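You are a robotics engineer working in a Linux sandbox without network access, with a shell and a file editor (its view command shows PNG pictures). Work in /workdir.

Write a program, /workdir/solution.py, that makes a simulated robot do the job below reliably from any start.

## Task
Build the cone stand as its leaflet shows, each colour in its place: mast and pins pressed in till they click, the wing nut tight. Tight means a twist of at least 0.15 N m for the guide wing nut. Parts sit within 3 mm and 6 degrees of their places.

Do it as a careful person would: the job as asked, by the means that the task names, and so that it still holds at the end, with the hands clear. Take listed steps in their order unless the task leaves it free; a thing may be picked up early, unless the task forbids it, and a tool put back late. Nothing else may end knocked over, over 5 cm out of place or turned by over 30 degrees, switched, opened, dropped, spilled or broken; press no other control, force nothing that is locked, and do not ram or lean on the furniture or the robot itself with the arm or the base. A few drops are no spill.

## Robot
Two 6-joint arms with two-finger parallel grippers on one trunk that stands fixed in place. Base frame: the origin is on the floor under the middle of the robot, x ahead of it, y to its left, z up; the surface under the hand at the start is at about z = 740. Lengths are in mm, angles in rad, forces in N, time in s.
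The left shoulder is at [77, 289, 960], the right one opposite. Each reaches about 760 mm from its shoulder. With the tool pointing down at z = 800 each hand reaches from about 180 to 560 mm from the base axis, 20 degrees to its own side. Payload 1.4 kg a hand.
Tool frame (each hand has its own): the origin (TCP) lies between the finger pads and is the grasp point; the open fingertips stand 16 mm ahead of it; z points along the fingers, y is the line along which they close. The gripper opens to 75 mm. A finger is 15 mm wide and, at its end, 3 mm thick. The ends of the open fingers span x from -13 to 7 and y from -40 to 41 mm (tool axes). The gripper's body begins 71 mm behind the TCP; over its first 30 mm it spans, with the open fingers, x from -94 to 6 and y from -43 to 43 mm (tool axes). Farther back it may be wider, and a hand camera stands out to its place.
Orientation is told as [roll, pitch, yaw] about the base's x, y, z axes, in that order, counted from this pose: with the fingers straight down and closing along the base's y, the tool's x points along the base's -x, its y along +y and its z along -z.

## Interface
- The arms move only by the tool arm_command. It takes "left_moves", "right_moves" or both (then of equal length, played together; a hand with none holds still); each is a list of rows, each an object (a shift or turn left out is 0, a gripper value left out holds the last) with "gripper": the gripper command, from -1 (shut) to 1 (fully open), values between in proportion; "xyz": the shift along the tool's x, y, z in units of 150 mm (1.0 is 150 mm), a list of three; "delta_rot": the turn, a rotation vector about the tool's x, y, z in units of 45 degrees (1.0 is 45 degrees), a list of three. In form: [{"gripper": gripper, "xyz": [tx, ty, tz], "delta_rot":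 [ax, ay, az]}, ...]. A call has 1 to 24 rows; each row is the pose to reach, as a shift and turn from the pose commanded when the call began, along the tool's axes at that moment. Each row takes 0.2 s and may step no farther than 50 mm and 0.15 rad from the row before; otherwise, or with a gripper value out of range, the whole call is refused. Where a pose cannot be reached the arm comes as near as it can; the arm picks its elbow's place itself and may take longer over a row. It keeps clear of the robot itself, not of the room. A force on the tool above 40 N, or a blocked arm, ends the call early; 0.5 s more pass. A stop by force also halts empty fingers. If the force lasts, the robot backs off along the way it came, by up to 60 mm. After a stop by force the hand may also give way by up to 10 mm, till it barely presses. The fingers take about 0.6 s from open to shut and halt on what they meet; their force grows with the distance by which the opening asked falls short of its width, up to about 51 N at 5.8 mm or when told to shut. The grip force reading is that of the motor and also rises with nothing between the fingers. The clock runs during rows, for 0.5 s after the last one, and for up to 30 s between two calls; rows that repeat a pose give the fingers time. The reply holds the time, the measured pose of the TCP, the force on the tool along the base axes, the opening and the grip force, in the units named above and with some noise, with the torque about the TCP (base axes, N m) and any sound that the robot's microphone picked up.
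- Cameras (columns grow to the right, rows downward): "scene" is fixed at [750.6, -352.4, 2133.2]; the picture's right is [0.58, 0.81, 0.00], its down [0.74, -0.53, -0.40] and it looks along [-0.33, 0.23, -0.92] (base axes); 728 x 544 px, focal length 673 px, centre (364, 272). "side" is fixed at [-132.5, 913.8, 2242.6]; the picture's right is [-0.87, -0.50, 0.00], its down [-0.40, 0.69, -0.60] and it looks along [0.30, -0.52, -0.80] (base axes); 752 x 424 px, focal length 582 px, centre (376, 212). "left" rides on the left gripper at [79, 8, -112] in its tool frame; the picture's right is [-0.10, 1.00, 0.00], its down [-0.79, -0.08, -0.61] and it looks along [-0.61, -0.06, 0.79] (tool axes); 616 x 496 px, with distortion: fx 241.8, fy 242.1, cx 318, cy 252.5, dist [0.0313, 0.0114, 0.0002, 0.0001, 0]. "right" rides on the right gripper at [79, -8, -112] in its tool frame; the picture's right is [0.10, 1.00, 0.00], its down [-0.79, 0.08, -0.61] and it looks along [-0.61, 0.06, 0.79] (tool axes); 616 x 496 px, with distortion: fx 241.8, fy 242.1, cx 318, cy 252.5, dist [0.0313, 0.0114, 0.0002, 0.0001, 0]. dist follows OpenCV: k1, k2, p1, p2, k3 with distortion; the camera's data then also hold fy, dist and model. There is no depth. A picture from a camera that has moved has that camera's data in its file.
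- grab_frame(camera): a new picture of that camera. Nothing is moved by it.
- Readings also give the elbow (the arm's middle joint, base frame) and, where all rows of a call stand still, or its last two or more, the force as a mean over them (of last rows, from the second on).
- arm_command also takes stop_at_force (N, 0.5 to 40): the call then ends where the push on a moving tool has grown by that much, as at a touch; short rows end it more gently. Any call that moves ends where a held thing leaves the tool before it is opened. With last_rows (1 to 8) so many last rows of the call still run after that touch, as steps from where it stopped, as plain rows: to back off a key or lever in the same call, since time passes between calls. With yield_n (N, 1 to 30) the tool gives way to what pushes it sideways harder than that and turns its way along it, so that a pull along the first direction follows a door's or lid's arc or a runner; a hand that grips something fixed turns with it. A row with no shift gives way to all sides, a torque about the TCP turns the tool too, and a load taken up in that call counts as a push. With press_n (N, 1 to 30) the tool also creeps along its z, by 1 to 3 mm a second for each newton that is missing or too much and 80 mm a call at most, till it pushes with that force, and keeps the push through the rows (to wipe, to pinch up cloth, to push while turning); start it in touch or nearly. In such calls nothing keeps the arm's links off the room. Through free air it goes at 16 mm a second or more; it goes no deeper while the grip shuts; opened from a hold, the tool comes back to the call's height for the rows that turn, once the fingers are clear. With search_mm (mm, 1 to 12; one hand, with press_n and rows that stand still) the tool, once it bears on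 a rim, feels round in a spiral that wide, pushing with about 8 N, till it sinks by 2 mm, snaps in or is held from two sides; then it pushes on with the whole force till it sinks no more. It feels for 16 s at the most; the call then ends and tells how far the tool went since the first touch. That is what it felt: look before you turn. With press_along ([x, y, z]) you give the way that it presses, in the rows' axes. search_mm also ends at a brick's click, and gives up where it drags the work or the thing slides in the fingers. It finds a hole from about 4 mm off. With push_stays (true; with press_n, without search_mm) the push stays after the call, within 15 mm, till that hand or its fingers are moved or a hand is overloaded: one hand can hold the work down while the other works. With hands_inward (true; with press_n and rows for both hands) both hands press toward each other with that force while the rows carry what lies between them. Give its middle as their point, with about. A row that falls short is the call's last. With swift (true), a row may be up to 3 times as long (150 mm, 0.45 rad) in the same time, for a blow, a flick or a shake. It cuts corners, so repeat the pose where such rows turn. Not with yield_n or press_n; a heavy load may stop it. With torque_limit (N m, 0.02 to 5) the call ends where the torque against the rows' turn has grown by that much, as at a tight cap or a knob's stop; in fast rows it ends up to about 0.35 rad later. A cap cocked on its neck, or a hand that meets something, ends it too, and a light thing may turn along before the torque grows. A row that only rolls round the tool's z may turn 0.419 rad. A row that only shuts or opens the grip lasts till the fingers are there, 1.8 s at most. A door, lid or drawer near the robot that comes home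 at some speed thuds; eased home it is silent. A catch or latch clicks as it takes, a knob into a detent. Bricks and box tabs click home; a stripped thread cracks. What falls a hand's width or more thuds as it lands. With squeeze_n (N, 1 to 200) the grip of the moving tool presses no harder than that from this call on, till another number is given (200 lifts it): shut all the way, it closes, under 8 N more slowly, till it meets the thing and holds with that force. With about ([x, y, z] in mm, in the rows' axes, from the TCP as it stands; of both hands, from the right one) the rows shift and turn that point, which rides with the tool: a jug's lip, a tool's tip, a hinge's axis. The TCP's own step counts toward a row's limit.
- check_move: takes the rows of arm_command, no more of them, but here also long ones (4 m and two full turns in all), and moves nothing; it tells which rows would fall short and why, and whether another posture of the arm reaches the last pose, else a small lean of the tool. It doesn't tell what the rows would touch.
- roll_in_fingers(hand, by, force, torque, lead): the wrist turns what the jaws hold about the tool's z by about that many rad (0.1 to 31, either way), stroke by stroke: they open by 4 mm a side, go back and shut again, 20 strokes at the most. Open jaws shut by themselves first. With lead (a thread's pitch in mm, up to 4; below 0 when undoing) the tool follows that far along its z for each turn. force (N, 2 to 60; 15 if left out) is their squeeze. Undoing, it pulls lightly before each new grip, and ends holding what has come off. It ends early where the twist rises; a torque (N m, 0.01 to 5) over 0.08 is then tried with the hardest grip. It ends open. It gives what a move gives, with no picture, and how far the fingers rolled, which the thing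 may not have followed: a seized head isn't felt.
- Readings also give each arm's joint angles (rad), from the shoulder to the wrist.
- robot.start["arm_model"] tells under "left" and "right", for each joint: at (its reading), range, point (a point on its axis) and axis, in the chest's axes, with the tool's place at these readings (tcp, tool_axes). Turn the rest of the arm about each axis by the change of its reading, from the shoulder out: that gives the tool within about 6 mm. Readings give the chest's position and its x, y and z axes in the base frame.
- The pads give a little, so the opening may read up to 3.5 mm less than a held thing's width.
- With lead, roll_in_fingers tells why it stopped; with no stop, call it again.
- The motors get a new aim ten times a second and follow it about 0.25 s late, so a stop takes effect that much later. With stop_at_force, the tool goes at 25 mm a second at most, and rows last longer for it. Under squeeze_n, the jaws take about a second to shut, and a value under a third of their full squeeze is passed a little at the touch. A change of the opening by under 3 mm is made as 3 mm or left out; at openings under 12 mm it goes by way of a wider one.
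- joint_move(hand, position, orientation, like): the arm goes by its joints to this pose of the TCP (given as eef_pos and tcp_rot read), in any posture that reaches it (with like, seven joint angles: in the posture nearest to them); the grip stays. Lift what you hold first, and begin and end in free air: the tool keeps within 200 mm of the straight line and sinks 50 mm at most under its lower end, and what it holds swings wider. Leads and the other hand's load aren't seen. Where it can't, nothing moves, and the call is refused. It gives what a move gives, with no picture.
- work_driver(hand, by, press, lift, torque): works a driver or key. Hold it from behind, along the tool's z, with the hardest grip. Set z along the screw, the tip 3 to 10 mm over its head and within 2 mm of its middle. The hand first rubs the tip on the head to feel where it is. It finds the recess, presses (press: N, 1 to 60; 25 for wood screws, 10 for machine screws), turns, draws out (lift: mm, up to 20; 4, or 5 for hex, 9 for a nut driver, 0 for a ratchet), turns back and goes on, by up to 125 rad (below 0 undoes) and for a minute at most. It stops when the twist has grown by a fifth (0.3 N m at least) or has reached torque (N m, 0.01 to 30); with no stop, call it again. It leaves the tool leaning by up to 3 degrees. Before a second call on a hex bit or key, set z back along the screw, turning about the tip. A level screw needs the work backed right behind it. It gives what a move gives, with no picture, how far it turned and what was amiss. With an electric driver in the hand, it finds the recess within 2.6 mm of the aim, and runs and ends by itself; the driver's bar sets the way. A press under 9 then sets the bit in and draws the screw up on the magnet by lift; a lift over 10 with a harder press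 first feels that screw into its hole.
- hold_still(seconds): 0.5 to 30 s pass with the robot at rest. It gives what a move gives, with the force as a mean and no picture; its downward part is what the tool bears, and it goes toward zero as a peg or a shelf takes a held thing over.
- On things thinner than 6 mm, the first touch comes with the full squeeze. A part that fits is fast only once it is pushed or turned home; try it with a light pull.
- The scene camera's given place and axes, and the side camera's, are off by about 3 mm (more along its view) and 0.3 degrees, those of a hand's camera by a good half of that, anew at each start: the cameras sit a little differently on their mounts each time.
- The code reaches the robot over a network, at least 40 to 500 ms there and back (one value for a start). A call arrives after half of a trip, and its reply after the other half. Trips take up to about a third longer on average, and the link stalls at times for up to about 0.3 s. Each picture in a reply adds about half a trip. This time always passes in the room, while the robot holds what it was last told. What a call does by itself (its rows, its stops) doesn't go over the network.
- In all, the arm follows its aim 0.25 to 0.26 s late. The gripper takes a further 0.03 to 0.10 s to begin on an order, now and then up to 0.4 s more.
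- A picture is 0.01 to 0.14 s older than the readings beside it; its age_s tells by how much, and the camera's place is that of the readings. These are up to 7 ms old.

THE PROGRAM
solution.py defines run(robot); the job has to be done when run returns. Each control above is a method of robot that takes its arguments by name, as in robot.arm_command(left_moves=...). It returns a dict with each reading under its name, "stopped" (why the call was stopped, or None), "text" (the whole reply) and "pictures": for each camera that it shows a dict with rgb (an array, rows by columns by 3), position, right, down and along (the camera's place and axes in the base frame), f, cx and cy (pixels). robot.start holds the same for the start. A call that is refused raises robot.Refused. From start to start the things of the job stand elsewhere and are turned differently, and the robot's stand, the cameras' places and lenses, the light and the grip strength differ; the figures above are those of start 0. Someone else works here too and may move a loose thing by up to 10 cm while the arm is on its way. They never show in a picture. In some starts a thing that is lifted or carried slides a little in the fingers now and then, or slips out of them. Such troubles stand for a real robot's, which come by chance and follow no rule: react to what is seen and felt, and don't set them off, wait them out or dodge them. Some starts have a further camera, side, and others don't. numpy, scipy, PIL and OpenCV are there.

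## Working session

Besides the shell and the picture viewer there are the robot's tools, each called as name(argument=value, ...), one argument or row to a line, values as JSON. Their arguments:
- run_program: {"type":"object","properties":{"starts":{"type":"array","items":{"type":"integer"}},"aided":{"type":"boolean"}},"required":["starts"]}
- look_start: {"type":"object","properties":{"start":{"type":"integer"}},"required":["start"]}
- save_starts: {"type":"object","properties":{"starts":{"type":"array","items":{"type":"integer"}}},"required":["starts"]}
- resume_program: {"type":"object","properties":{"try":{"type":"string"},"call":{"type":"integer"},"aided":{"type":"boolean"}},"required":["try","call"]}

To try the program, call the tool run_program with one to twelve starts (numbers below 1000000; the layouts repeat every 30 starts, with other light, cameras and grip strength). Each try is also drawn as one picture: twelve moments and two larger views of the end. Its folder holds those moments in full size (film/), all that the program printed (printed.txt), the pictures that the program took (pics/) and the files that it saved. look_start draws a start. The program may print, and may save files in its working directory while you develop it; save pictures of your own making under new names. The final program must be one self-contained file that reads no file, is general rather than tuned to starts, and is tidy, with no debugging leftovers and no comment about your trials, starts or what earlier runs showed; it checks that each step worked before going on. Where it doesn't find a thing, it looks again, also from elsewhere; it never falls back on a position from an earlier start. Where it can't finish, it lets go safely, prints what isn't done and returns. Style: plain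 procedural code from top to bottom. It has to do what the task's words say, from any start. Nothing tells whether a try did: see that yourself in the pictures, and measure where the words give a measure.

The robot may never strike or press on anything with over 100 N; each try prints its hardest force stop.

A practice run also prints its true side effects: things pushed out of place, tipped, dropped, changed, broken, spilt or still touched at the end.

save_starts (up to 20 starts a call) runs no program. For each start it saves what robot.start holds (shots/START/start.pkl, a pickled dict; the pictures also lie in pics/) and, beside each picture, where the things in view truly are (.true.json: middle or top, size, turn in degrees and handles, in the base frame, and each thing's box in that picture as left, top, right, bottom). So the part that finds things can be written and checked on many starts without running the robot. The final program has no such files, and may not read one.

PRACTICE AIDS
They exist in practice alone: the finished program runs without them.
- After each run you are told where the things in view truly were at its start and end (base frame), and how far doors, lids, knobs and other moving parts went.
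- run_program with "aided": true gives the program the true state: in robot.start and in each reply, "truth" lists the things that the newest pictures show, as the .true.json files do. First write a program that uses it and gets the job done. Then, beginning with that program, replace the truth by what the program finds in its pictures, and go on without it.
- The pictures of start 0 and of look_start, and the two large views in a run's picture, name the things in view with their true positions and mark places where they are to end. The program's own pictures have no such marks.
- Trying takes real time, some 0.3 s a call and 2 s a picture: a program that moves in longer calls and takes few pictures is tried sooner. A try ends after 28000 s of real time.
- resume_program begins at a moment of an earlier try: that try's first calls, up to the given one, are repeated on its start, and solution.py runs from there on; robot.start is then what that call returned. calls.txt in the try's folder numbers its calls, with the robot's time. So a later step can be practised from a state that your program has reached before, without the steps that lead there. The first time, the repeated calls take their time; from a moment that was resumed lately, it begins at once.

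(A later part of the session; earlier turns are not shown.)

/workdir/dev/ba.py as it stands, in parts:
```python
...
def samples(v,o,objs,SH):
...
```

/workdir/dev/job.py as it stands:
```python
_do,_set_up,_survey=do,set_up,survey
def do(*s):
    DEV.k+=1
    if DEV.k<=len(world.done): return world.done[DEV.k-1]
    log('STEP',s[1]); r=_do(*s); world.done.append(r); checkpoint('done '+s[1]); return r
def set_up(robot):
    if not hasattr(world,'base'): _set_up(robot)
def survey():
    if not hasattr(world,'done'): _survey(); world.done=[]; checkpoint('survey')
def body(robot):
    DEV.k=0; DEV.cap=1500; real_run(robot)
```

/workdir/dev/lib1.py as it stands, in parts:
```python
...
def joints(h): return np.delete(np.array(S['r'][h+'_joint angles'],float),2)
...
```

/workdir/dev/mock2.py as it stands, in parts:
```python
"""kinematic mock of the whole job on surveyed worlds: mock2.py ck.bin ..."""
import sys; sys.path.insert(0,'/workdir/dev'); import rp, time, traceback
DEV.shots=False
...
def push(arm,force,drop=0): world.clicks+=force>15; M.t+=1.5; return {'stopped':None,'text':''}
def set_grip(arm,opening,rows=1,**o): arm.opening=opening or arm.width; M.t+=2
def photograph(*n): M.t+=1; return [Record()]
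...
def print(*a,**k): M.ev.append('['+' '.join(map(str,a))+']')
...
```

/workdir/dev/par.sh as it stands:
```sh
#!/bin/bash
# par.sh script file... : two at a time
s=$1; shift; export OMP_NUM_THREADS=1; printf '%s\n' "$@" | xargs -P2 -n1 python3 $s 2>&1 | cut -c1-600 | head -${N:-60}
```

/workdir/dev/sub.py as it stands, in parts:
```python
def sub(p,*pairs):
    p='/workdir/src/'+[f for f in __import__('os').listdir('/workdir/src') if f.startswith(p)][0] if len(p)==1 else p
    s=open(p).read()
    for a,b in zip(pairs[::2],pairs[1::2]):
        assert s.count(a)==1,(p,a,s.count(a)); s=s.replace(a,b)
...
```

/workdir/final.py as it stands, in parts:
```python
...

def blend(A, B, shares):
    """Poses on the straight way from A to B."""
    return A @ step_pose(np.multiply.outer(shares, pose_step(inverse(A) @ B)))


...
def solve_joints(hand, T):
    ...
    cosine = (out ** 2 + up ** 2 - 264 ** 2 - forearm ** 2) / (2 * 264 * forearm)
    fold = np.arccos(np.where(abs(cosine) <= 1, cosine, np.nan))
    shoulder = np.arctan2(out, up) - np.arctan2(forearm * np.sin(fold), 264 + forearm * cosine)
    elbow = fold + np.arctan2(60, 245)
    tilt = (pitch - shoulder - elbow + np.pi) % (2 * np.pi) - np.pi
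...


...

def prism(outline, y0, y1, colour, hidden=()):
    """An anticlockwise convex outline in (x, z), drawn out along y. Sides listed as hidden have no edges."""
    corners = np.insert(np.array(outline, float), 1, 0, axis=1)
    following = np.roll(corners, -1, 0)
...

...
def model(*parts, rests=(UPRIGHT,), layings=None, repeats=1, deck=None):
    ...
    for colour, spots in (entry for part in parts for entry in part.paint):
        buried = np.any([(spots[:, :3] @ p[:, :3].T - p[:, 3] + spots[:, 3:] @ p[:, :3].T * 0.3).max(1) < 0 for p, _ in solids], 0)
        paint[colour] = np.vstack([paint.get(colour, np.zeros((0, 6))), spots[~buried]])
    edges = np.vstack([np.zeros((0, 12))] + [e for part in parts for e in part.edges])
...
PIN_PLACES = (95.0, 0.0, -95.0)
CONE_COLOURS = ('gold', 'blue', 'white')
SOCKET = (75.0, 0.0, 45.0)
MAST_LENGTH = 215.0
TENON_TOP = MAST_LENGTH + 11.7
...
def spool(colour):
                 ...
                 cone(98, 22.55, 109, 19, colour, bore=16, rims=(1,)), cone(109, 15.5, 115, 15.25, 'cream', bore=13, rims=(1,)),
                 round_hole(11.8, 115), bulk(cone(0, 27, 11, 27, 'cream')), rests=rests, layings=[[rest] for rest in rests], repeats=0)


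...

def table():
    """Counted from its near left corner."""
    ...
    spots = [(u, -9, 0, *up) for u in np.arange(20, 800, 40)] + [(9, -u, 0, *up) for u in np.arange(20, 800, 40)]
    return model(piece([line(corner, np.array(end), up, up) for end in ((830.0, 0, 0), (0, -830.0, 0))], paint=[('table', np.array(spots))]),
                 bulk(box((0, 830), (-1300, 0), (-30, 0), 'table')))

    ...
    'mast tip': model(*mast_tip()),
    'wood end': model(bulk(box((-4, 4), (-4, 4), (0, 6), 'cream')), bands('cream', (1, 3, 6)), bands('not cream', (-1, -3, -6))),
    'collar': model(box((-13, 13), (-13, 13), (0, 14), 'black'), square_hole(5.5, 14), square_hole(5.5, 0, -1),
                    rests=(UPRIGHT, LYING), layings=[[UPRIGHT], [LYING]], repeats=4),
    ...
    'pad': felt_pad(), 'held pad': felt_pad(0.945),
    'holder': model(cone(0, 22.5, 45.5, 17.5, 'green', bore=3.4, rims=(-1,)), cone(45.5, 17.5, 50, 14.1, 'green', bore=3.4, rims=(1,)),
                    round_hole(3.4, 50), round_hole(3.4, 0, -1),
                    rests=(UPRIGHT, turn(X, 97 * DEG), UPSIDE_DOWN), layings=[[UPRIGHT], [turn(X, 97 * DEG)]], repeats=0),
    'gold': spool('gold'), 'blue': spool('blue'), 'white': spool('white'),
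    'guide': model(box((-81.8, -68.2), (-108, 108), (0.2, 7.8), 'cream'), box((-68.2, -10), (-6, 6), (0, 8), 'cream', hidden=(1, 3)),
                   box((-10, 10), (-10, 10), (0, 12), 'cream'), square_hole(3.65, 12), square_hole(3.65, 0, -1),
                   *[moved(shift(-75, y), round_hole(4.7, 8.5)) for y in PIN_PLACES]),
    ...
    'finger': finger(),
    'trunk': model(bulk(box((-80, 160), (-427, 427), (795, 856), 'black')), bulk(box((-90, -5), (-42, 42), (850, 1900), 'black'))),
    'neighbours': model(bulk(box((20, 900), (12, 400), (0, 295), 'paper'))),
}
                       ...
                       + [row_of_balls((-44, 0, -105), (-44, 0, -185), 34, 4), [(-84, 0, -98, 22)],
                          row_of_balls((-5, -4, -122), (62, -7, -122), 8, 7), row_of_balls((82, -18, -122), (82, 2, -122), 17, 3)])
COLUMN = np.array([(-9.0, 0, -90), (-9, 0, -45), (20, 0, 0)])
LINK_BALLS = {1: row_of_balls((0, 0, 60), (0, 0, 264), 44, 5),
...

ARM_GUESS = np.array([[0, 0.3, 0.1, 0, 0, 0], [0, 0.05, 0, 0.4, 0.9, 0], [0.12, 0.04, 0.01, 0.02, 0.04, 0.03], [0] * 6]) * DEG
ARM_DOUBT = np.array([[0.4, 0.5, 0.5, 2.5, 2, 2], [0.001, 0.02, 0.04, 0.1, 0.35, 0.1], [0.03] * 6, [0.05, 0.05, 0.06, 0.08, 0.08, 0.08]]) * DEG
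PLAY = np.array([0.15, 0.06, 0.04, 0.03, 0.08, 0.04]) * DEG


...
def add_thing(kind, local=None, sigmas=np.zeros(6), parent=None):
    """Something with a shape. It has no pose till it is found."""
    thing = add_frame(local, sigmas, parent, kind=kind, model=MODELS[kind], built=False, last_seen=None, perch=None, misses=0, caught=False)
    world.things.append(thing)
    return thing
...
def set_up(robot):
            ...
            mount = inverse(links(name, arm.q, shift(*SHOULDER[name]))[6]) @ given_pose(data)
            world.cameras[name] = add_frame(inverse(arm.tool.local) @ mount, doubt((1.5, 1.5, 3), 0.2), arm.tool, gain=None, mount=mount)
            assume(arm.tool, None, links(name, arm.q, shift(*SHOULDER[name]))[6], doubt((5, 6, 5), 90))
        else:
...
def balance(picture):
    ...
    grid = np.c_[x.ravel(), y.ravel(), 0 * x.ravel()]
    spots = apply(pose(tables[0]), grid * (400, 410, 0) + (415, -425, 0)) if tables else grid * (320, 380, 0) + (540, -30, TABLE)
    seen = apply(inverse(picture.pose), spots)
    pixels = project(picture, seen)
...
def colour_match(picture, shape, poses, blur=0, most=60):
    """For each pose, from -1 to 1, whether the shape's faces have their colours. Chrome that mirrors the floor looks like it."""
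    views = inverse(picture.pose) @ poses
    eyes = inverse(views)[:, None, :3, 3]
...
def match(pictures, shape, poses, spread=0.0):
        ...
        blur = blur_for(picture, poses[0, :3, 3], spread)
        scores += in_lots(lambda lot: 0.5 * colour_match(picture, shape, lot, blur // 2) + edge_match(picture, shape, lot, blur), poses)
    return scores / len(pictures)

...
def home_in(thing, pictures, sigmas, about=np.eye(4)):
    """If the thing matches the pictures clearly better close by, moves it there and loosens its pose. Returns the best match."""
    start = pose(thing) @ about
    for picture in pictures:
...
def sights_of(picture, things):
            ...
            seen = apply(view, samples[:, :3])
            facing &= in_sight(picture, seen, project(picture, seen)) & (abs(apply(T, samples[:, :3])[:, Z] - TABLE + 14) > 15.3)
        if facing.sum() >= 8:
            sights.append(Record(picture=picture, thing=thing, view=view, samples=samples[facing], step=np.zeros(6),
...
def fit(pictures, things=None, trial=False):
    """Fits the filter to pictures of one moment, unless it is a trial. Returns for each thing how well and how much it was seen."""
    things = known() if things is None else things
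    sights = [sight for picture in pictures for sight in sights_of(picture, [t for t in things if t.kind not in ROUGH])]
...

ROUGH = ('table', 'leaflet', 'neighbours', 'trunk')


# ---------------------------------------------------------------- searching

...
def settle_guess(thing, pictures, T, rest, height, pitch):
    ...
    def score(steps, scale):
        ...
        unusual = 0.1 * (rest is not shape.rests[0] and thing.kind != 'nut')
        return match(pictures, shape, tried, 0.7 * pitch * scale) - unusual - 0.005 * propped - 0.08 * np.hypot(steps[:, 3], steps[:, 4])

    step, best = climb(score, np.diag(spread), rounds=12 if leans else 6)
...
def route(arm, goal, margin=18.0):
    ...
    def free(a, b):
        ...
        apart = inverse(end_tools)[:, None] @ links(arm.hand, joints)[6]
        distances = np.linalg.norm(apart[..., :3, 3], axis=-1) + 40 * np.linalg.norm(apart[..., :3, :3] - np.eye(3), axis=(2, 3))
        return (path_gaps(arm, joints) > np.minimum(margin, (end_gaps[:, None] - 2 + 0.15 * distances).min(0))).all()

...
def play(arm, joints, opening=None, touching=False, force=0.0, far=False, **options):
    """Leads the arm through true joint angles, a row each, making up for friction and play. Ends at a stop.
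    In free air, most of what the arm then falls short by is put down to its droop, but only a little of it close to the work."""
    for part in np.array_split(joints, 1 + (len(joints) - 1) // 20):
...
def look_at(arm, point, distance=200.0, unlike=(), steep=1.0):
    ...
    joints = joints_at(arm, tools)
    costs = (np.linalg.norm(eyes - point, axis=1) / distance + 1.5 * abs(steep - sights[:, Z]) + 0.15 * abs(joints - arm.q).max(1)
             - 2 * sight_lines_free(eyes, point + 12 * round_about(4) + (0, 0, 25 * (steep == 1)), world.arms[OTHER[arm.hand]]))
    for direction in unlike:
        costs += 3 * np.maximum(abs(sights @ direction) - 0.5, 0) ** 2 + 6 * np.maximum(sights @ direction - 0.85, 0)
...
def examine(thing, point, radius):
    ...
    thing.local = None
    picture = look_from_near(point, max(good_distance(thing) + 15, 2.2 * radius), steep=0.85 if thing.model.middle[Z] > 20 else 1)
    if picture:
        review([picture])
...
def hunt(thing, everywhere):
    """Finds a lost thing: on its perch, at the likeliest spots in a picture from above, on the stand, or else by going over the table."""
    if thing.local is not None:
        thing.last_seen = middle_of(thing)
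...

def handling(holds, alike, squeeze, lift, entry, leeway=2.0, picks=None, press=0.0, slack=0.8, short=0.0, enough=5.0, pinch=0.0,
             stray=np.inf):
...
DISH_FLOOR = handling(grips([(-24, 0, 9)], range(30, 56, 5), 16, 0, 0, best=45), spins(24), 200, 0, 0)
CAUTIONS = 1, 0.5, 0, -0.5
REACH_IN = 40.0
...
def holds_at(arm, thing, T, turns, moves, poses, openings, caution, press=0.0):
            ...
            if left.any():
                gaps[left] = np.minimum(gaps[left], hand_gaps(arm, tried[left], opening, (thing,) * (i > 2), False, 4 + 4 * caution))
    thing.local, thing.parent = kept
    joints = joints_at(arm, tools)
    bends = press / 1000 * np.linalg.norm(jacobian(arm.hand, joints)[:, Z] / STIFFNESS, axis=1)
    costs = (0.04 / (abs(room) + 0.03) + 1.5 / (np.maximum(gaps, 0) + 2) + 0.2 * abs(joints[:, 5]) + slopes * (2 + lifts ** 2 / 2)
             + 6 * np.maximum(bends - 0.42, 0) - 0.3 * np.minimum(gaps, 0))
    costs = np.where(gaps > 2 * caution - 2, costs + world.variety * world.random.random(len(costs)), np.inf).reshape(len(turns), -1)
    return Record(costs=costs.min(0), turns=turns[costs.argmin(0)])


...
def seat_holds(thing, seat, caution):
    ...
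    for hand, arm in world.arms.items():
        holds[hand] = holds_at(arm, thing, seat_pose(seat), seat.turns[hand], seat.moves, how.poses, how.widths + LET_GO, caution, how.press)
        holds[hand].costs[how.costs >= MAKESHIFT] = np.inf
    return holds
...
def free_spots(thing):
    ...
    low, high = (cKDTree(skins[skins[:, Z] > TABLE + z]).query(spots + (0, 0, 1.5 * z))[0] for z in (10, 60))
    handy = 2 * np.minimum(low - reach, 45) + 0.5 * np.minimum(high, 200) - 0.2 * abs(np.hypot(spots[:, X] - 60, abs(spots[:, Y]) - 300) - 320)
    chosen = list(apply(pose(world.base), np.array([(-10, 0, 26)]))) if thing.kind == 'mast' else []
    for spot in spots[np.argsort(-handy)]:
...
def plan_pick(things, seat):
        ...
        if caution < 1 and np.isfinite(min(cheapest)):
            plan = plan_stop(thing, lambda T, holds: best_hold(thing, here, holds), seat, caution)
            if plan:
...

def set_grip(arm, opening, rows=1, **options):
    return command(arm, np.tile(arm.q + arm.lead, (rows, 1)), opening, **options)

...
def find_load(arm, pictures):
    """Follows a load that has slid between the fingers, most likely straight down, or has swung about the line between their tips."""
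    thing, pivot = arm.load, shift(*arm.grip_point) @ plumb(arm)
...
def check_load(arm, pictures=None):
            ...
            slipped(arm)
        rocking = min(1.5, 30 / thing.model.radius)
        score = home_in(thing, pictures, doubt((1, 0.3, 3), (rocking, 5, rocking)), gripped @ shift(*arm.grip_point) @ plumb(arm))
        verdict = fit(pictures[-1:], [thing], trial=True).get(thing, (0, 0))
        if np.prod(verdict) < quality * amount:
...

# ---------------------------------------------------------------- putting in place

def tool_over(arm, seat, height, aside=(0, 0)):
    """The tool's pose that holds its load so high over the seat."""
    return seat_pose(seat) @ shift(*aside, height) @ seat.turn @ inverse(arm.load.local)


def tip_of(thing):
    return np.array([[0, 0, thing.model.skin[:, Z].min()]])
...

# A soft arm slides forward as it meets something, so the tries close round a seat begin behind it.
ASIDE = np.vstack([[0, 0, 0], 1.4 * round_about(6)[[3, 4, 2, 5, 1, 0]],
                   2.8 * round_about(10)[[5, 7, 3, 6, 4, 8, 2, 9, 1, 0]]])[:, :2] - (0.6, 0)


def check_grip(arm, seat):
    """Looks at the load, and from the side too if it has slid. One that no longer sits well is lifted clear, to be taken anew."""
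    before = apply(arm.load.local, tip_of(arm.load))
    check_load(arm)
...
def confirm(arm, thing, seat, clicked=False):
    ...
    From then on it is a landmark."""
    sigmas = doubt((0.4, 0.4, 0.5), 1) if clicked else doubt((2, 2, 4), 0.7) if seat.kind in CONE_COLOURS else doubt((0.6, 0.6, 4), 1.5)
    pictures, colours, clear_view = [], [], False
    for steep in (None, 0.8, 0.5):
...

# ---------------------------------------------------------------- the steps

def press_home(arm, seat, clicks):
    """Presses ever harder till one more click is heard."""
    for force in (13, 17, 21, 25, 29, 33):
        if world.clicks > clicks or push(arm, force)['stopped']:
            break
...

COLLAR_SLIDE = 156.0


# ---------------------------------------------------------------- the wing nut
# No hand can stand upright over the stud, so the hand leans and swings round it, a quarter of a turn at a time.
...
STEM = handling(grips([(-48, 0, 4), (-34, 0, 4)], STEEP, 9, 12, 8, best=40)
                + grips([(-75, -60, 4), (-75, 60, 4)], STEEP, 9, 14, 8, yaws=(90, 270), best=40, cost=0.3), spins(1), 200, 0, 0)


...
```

```bash
cd /workdir; cat > /tmp/e.py <<'EOF'
import sys,re; sys.path.insert(0,'/workdir/dev')
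from sub import sub
sub('a',"def blend(A, B, shares):","def blend(A, B, parts):","np.multiply.outer(shares,","np.multiply.outer(parts,",
"    fold = np.arccos(","    crook = np.arccos(","forearm * np.sin(fold)","forearm * np.sin(crook)","elbow = fold +","elbow = crook +")
sub('b',"SOCKET = (75.0, 0.0, 45.0)\n","",
"def prism(outline, y0","def prism(profile, y0","anticlockwise convex outline","anticlockwise convex profile","np.array(outline, float)","np.array(profile, float)",
"""        buried = np.any([(spots[:, :3] @ p[:, :3].T - p[:, 3] + spots[:, 3:] @ p[:, :3].T * 0.3).max(1) < 0 for p, _ in solids], 0)
""","""        buried = np.any([((spots[:, :3] + 0.3 * spots[:, 3:]) @ p[:, :3].T - p[:, 3]).max(1) < 0 for p, _ in solids], 0)
""",
"""bulk(cone(0, 27, 11, 27, 'cream')), rests=rests,""","""bulk(cone(0, 27, 11, 27, 'cream')),
                 rests=rests,""",
"""    return model(piece([line(corner, np.array(end), up, up) for end in ((830.0, 0, 0), (0, -830.0, 0))], paint=[('table', np.array(spots))]),
                 bulk(""","""    edges = [line(corner, np.array(end), up, up) for end in ((830.0, 0, 0), (0, -830.0, 0))]
    return model(piece(edges, paint=[('table', np.array(spots))]), bulk(""",
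"""(0, 6), 'cream')), bands('cream', (1, 3, 6))""","""(0, 6), 'cream')),
                      bands('cream', (1, 3, 6))""",
"""rims=(-1,)), cone(45.5, 17.5, 50, 14.1, 'green', bore=3.4, rims=(1,)),
                    round_hole(3.4, 50), round_hole(3.4, 0, -1),""","""rims=(-1,)), round_hole(3.4, 50),
                    cone(45.5, 17.5, 50, 14.1, 'green', bore=3.4, rims=(1,)), round_hole(3.4, 0, -1),""",
"""(0.2, 7.8), 'cream'), box((-68.2""","""(0.2, 7.8), 'cream'),
                   box((-68.2""",
"""(795, 856), 'black')), bulk(""","""(795, 856), 'black')),
                   bulk(""",
"""8, 7), row_of_balls((82""","""8, 7),
                          row_of_balls((82""",
"""CONE_COLOURS = ('gold', 'blue', 'white')
""","""CONE_COLOURS = ('gold', 'blue', 'white')
ROUGH = ('table', 'leaflet', 'neighbours', 'trunk')  # modelled only well enough to keep clear of them
""")
sub('c',"""ROUGH = ('table', 'leaflet', 'neighbours', 'trunk')


""","",
"""ARM_GUESS = np.array([[0, 0.3, 0.1, 0, 0, 0], [0, 0.05, 0, 0.4, 0.9, 0], [0.12, 0.04, 0.01, 0.02, 0.04, 0.03], [0] * 6]) * DEG
ARM_DOUBT = np.array([[0.4, 0.5, 0.5, 2.5, 2, 2], [0.001, 0.02, 0.04, 0.1, 0.35, 0.1], [0.03] * 6, [0.05""",
"""ARM_GUESS = np.array([[0, 0.3, 0.1, 0, 0, 0], [0, 0.05, 0, 0.4, 0.9, 0],
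                      [0.12, 0.04, 0.01, 0.02, 0.04, 0.03], [0] * 6]) * DEG
ARM_DOUBT = np.array([[0.4, 0.5, 0.5, 2.5, 2, 2], [0.001, 0.02, 0.04, 0.1, 0.35, 0.1],
                      [0.03] * 6, [0.05""",
"model=MODELS[kind], built=False,","model=MODELS[kind],\n                      built=False,",
"0.2), arm.tool, gain=None, mount=mount)","0.2), arm.tool,\n                                            gain=None, mount=mount)",
"""    spots = apply(pose(tables[0]), grid * (400, 410, 0) + (415, -425, 0)) if tables else grid * (320, 380, 0) + (540, -30, TABLE)
""","""    if tables:
        spots = apply(pose(tables[0]), grid * (400, 410, 0) + (415, -425, 0))
    else:
        spots = grid * (320, 380, 0) + (540, -30, TABLE)
""",
"have their colours. Chrome that","have their colours.\n    Chrome that",
"""blur // 2) + edge_match(picture, shape, lot, blur), poses)""","""blur // 2)
                          + edge_match(picture, shape, lot, blur), poses)""",
"loosens its pose. Returns the best match.","loosens its pose.\n    Returns the best match.",
"""            facing &= in_sight(picture, seen, project(picture, seen)) & (abs(apply(T, samples[:, :3])[:, Z] - TABLE + 14) > 15.3)
""","""            off_the_table = abs(apply(T, samples[:, :3])[:, Z] - TABLE + 14) > 15.3
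            facing &= in_sight(picture, seen, project(picture, seen)) & off_the_table
""",
"unless it is a trial. Returns","unless it is a trial.\n    Returns",
"""        return match(pictures, shape, tried, 0.7 * pitch * scale) - unusual - 0.005 * propped - 0.08 * np.hypot(steps[:, 3], steps[:, 4])
""","""        tilts = np.hypot(steps[:, 3], steps[:, 4])
        return match(pictures, shape, tried, 0.7 * pitch * scale) - unusual - 0.005 * propped - 0.08 * tilts
""")
sub('d',"""        distances = np.linalg.norm(apart[..., :3, 3], axis=-1) + 40 * np.linalg.norm(apart[..., :3, :3] - np.eye(3), axis=(2, 3))
""","""        turns = np.linalg.norm(apart[..., :3, :3] - np.eye(3), axis=(2, 3))
        distances = np.linalg.norm(apart[..., :3, 3], axis=-1) + 40 * turns
""",
"In free air, most of what the arm then falls short by is put down to its droop, but only a little of it close to the work.",
"After a short move in free air, most of what the arm falls short by is put down to its droop.",
"""+ 1.5 * abs(steep - sights[:, Z]) + 0.15 * abs(joints - arm.q).max(1)
             - 2 * sight_lines_free(eyes, point + 12 * round_about(4) + (0, 0, 25 * (steep == 1)), world.arms[OTHER[arm.hand]]))
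""","""+ 1.5 * abs(steep - sights[:, Z])
             + 0.15 * abs(joints - arm.q).max(1) - 2 * clear)
""",
"""    costs = (np.linalg.norm(eyes - point""","""    clear = sight_lines_free(eyes, point + 12 * round_about(4) + (0, 0, 25 * (steep == 1)), world.arms[OTHER[arm.hand]])
    costs = (np.linalg.norm(eyes - point""")
sub('e',"""    picture = look_from_near(point, max(good_distance(thing) + 15, 2.2 * radius), steep=0.85 if thing.model.middle[Z] > 20 else 1)
""","""    tall = thing.model.middle[Z] > 20
    picture = look_from_near(point, max(good_distance(thing) + 15, 2.2 * radius), steep=0.85 if tall else 1)
""","in a picture from above, on the stand, or else","in a picture from above, on the stand,\n    or else")
p='/workdir/src/f_grasp.py'; s=open(p).read()
a=s.index("def handling("); b=s.index("CAUTIONS = ")
s=s[:a]+'''def handling(holds, alike, squeeze, lift=15, entry=0, picks=None, leeway=2.0, slack=0.8, press=0.0, short=0.0, enough=5.0,
             pinch=0.0, stray=np.inf):
    """Alike are the turns that leave the part the same, picks those by which a grip may be turned to pick it up.
    Lift frees the part from its peg, entry is how far it slides into its place, and press the force that it may need there.
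    Leeway is how far the grip may be off in height, slack how far the part may be off to the side as it enters.
    The hand can bring it to so far short of its place; from enough over that it finds its way by itself.
    A soft part is held with the fingers open by pinch. One that lands farther aside than stray has slid off its peg."""
    poses, aheads, widths, openings, costs = map(np.array, zip(*holds))
    return Record(poses=poses, aheads=aheads, widths=widths, openings=openings, costs=costs, alike=alike, squeeze=squeeze,
                  lift=lift, entry=entry, picks=alike if picks is None else picks, leeway=leeway, slack=slack, press=press,
                  short=short, enough=enough, pinch=pinch, stray=stray)


def askew(how):
    """The same grips, tilted sideways about their points."""
    points, holds = shift(z=how.aheads), []
    for roll in (-20, -10, 10, 20):
        holds += zip(how.poses @ points @ turn(X, roll * DEG) @ inverse(points), how.aheads, how.widths + 1, how.openings + 3,
                     how.costs + MAKESHIFT + abs(roll) / 40)
    return handling(holds, how.picks, how.squeeze, how.lift, how.entry)


def nut_grips():
    """By the tips of the wings, or else askew on them or by the faces of the hub."""
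    wings, pitches = [(0, 0, 12)], [*range(-90, 161, 10), 95]
    return (grips(wings, pitches, 9, 34.7, 6, yaws=(90,), best=30)
            + grips(wings, pitches, 9, 34.7, 3.5, yaws=(90,), best=30, cost=0.5)
            + grips(wings, range(50, 141, 10), 9, 34.7, 6, yaws=(78, 102), best=30, cost=MAKESHIFT)
            + grips([(0, 0, 4.4)], range(-30, 61, 10), 14, 9.5, 6.5, yaws=(0, 180), cost=MAKESHIFT + 1, axes=LYING))


MAKESHIFT = 2.0  # a grip that costs this much only does for moving a part to a better place
STEEP = range(-30, 66, 5)
ALL_ROUND = [*range(-120, -30, 10), *range(-30, 96, 5), 100, 110, 120]
FLIPPED = shift(z=14) @ UPSIDE_DOWN
SPOOL = handling(grips([(0, 0, 92)], ALL_ROUND, 2, 47, 12), spins(24), squeeze=20, entry=70, slack=1.5, enough=21)
HANDLING = {
    'mast': handling(grips([(0, 0, z) for z in (85, 100, 115, 135, 150)], [-90, -70, *range(45, 96, 5)], 7, 10, 9, best=60),
                     spins(4), squeeze=200, lift=45, entry=35, press=30,
                     picks=np.vstack([spins(4) @ turn(Z, roll * DEG) for roll in (0, -8, 8, -16, 16)])),
    'collar': handling(grips([(0, 0, 9)], range(0, 101, 5), 10, 26, 8, best=45), spins(4), squeeze=12, entry=45,
                       picks=np.vstack([way @ spins(4) @ turn(Z, off * DEG)
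                                        for way in (UPRIGHT, FLIPPED) for off in (0, -14, 14)])),
    'pin': handling(grips([(0, 0, 42), (0, 0, 60)], ALL_ROUND, 3, 5.8, 10), spins(24), squeeze=200, lift=25, entry=12, press=30),
    'dish': handling(grips([(0, 0, 12.5)], STEEP, 11, 17.4, 9), spins(24), squeeze=30, entry=78, enough=23),
    'pad': handling(grips([(0, 0, 3)], STEEP, 8, 55, 6), spins(24), squeeze=30, entry=68,
                    leeway=1.2, slack=1.5, short=7, enough=2, pinch=50.5),
    'holder': handling(grips([(0, 0, 38)], ALL_ROUND, 5, 36.6, 10), spins(24), squeeze=25, entry=62, enough=18),
    'gold': SPOOL, 'blue': SPOOL, 'white': SPOOL,
    'guide': handling(grips([(0, 0, 8)], STEEP, 9, 20, 8, yaws=(0, 180))
                      + grips([(-32, 0, 5), (-48, 0, 5)], STEEP, 10, 12, 8, yaws=(0, 180), cost=0.6),
                      spins(1), squeeze=200, lift=25, entry=22, enough=6.5),
    'washer': handling([grip for pitch in STEEP for grip in grips([(0, 0, 2 + abs(pitch) / 35)], [pitch], 10.2, 18, 7)],
                       spins(24), squeeze=7, entry=9, leeway=1.0, enough=6.5, stray=2.8),
    'nut': handling(nut_grips(), spins(2), squeeze=30, entry=8),
}
DISH_FLOOR = handling(grips([(-24, 0, 9)], range(30, 56, 5), 16, 0, 0, best=45), spins(24), squeeze=200)
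'''+s[b:]
open(p,'w').write(s)
sub('f',"""                gaps[left] = np.minimum(gaps[left], hand_gaps(arm, tried[left], opening, (thing,) * (i > 2), False, 4 + 4 * caution))
""","""                gaps[left] = np.minimum(gaps[left], hand_gaps(arm, tried[left], opening, skip=(thing,) * (i > 2),
                                                              other=False, berth=4 + 4 * caution))
""",
"""0.2 * abs(joints[:, 5]) + slopes * (2 + lifts ** 2 / 2)
             + 6 * np.maximum(bends - 0.42, 0) - 0.3 * np.minimum(gaps, 0))
    costs = np.where(gaps > 2 * caution - 2, costs + world.variety * world.random.random(len(costs)), np.inf).reshape(len(turns), -1)
""","""0.2 * abs(joints[:, 5])
             + slopes * (2 + lifts ** 2 / 2) + 6 * np.maximum(bends - 0.42, 0) - 0.3 * np.minimum(gaps, 0)
             + world.variety * world.random.random(len(tools)))
    costs = np.where(gaps > 2 * caution - 2, costs, np.inf).reshape(len(turns), -1)
""",
"""seat.moves, how.poses, how.widths + LET_GO, caution, how.press)""","""seat.moves,
                               how.poses, how.widths + LET_GO, caution, how.press)""",
"""    handy = 2 * np.minimum(low - reach, 45) + 0.5 * np.minimum(high, 200) - 0.2 * abs(np.hypot(spots[:, X] - 60, abs(spots[:, Y]) - 300) - 320)
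""","""    from_shoulder = np.hypot(spots[:, X] - 60, abs(spots[:, Y]) - 300)
    handy = 2 * np.minimum(low - reach, 45) + 0.5 * np.minimum(high, 200) - 0.2 * abs(from_shoulder - 320)
""",
"lambda T, holds: best_hold","lambda _, holds: best_hold")
sub('g',"""

COLLAR_SLIDE = 156.0
""","","""# ---------------------------------------------------------------- the steps

""","""# ---------------------------------------------------------------- the steps

COLLAR_SLIDE = 156.0


""",
"most likely straight down, or has swung about the line between their tips.","most likely straight down, or has swung between their tips.",
"""        score = home_in(thing, pictures, doubt((1, 0.3, 3), (rocking, 5, rocking)), gripped @ shift(*arm.grip_point) @ plumb(arm))
""","""        score = home_in(thing, pictures, doubt((1, 0.3, 3), (rocking, 5, rocking)), pivot)
""",
"        rocking = min(1.5, 30 / thing.model.radius)\n","        rocking, pivot = min(1.5, 30 / thing.model.radius), gripped @ shift(*arm.grip_point) @ plumb(arm)\n",
"if it has slid. One that","if it has slid.\n    One that",
"""    sigmas = doubt((0.4, 0.4, 0.5), 1) if clicked else doubt((2, 2, 4), 0.7) if seat.kind in CONE_COLOURS else doubt((0.6, 0.6, 4), 1.5)
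""","""    loose = doubt((2, 2, 4), 0.7) if seat.kind in CONE_COLOURS else doubt((0.6, 0.6, 4), 1.5)
    sigmas = doubt((0.4, 0.4, 0.5), 1) if clicked else loose
""",
"""# A soft arm slides forward as it meets something, so the tries close round a seat begin behind it.
ASIDE = np.vstack([[0, 0, 0], 1.4 * round_about(6)[[3, 4, 2, 5, 1, 0]],
                   2.8 * round_about(10)[[5, 7, 3, 6, 4, 8, 2, 9, 1, 0]]])[:, :2] - (0.6, 0)


""","",
"""# ---------------------------------------------------------------- putting in place

""","""# ---------------------------------------------------------------- putting in place

# A soft arm slides forward as it meets something, so the aims close round a seat begin behind it.
ASIDE = np.vstack([[0, 0, 0], 1.4 * round_about(6)[[3, 4, 2, 5, 1, 0]],
                   2.8 * round_about(10)[[5, 7, 3, 6, 4, 8, 2, 9, 1, 0]]])[:, :2] - (0.6, 0)


""",
"def set_grip(arm, opening, rows=1, **options):\n    return command(arm, np.tile(arm.q + arm.lead, (rows, 1)), opening, **options)",
"def set_grip(arm, opening, **options):\n    return command(arm, (arm.q + arm.lead)[None], opening, **options)")
sub('h',"best=40, cost=0.3), spins(1), 200, 0, 0)","best=40, cost=0.3),\n                spins(1), squeeze=200)")
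EOF
cp -r src /tmp/src_before; python3 /tmp/e.py; grep -n "set_grip(" src/*.py | grep -v "squeeze_n\|def " | grep ",.*,"; python3 dev/final.py; cat /tmp/mock.txt; cat > /tmp/cmp.py <<'EOF'
import glob,numpy as np
def load(d):
    g={}
    for f in sorted(glob.glob(d+'/[a-z]_*.py')): exec(open(f).read(),g)
    return g
A,B=load('/tmp/src_before'),load('/workdir/src')
for k in list(A['HANDLING'])+['STEM','DISH_FLOOR']:
    a,b=[(g['HANDLING'].get(k) or g[k]).__dict__ for g in (A,B)]
    for f in a:
        if not np.allclose(a[f],b[f]): print(k,f)
for k in A['MODELS']:
    a,b=A['MODELS'][k],B['MODELS'][k]
    if a.skin.shape!=b.skin.shape or not np.allclose(a.skin,b.skin) or any(a.paint[c].shape!=b.paint[c].shape for c in a.paint): print(k,a.skin.shape,b.skin.shape)
EOF
python3 /tmp/cmp.py
```

```text
unused top set()
shadows in first_look {'table'}
unread fields set()
2845 lines; {120: 58, 130: 0, 140: 0, 150: 0}
STEM lift
DISH_FLOOR lift
holder (110, 3) (110, 3)
```

```bash
cd /workdir; sed -i 's/^def table():/def table_top():/; s/'"'table': table(),/'table': table_top(),/" src/b_shapes.py; sed -i 's/def set_grip(arm,opening,rows=1,/def set_grip(arm,opening,/' dev/mock2.py; python3 dev/final.py; sleep 45; ps aux | grep mock2 | head -3 | cut -c1-200; cat /tmp/mock.txt
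```

```text
unused top set()
unread fields set()
2845 lines; {120: 58, 130: 0, 140: 0, 150: 0}
agent    14370  0.0  0.0   4320  2668 ?        S    10:13   0:00 grep mock2
029_start1 cpu 31 robot 1021 mas:r32/1.6 col:r0/2.3 gap-3 gap-4 STOP strokes19
035_start0 cpu 31 robot 1065 mas:l23/2.0 gui:l22/2.3 gap-2 strokes19
036_start62 cpu 29 robot 1036 mas:l24/1.4 STOP strokes19
044_start3 cpu 30 robot 1052 mas:l9/2.3 gui:r87/2.2 gap-2 strokes19
```

```bash
cd /workdir; dev/par.sh dev/mock2.py $(sed -n '5,6p' dev/cks2.txt); cp -r src old/src_053; python3 dev/mk.py dev/job.py; df -h /workdir | tail -1
```

```text
035_start6 cpu 16 robot 968 mas:l56/2.2 strokes19
029_start5 cpu 18 robot 965 mas:l8/1.9 strokes19
/dev/vda        252G   19G   64G  23% /
```

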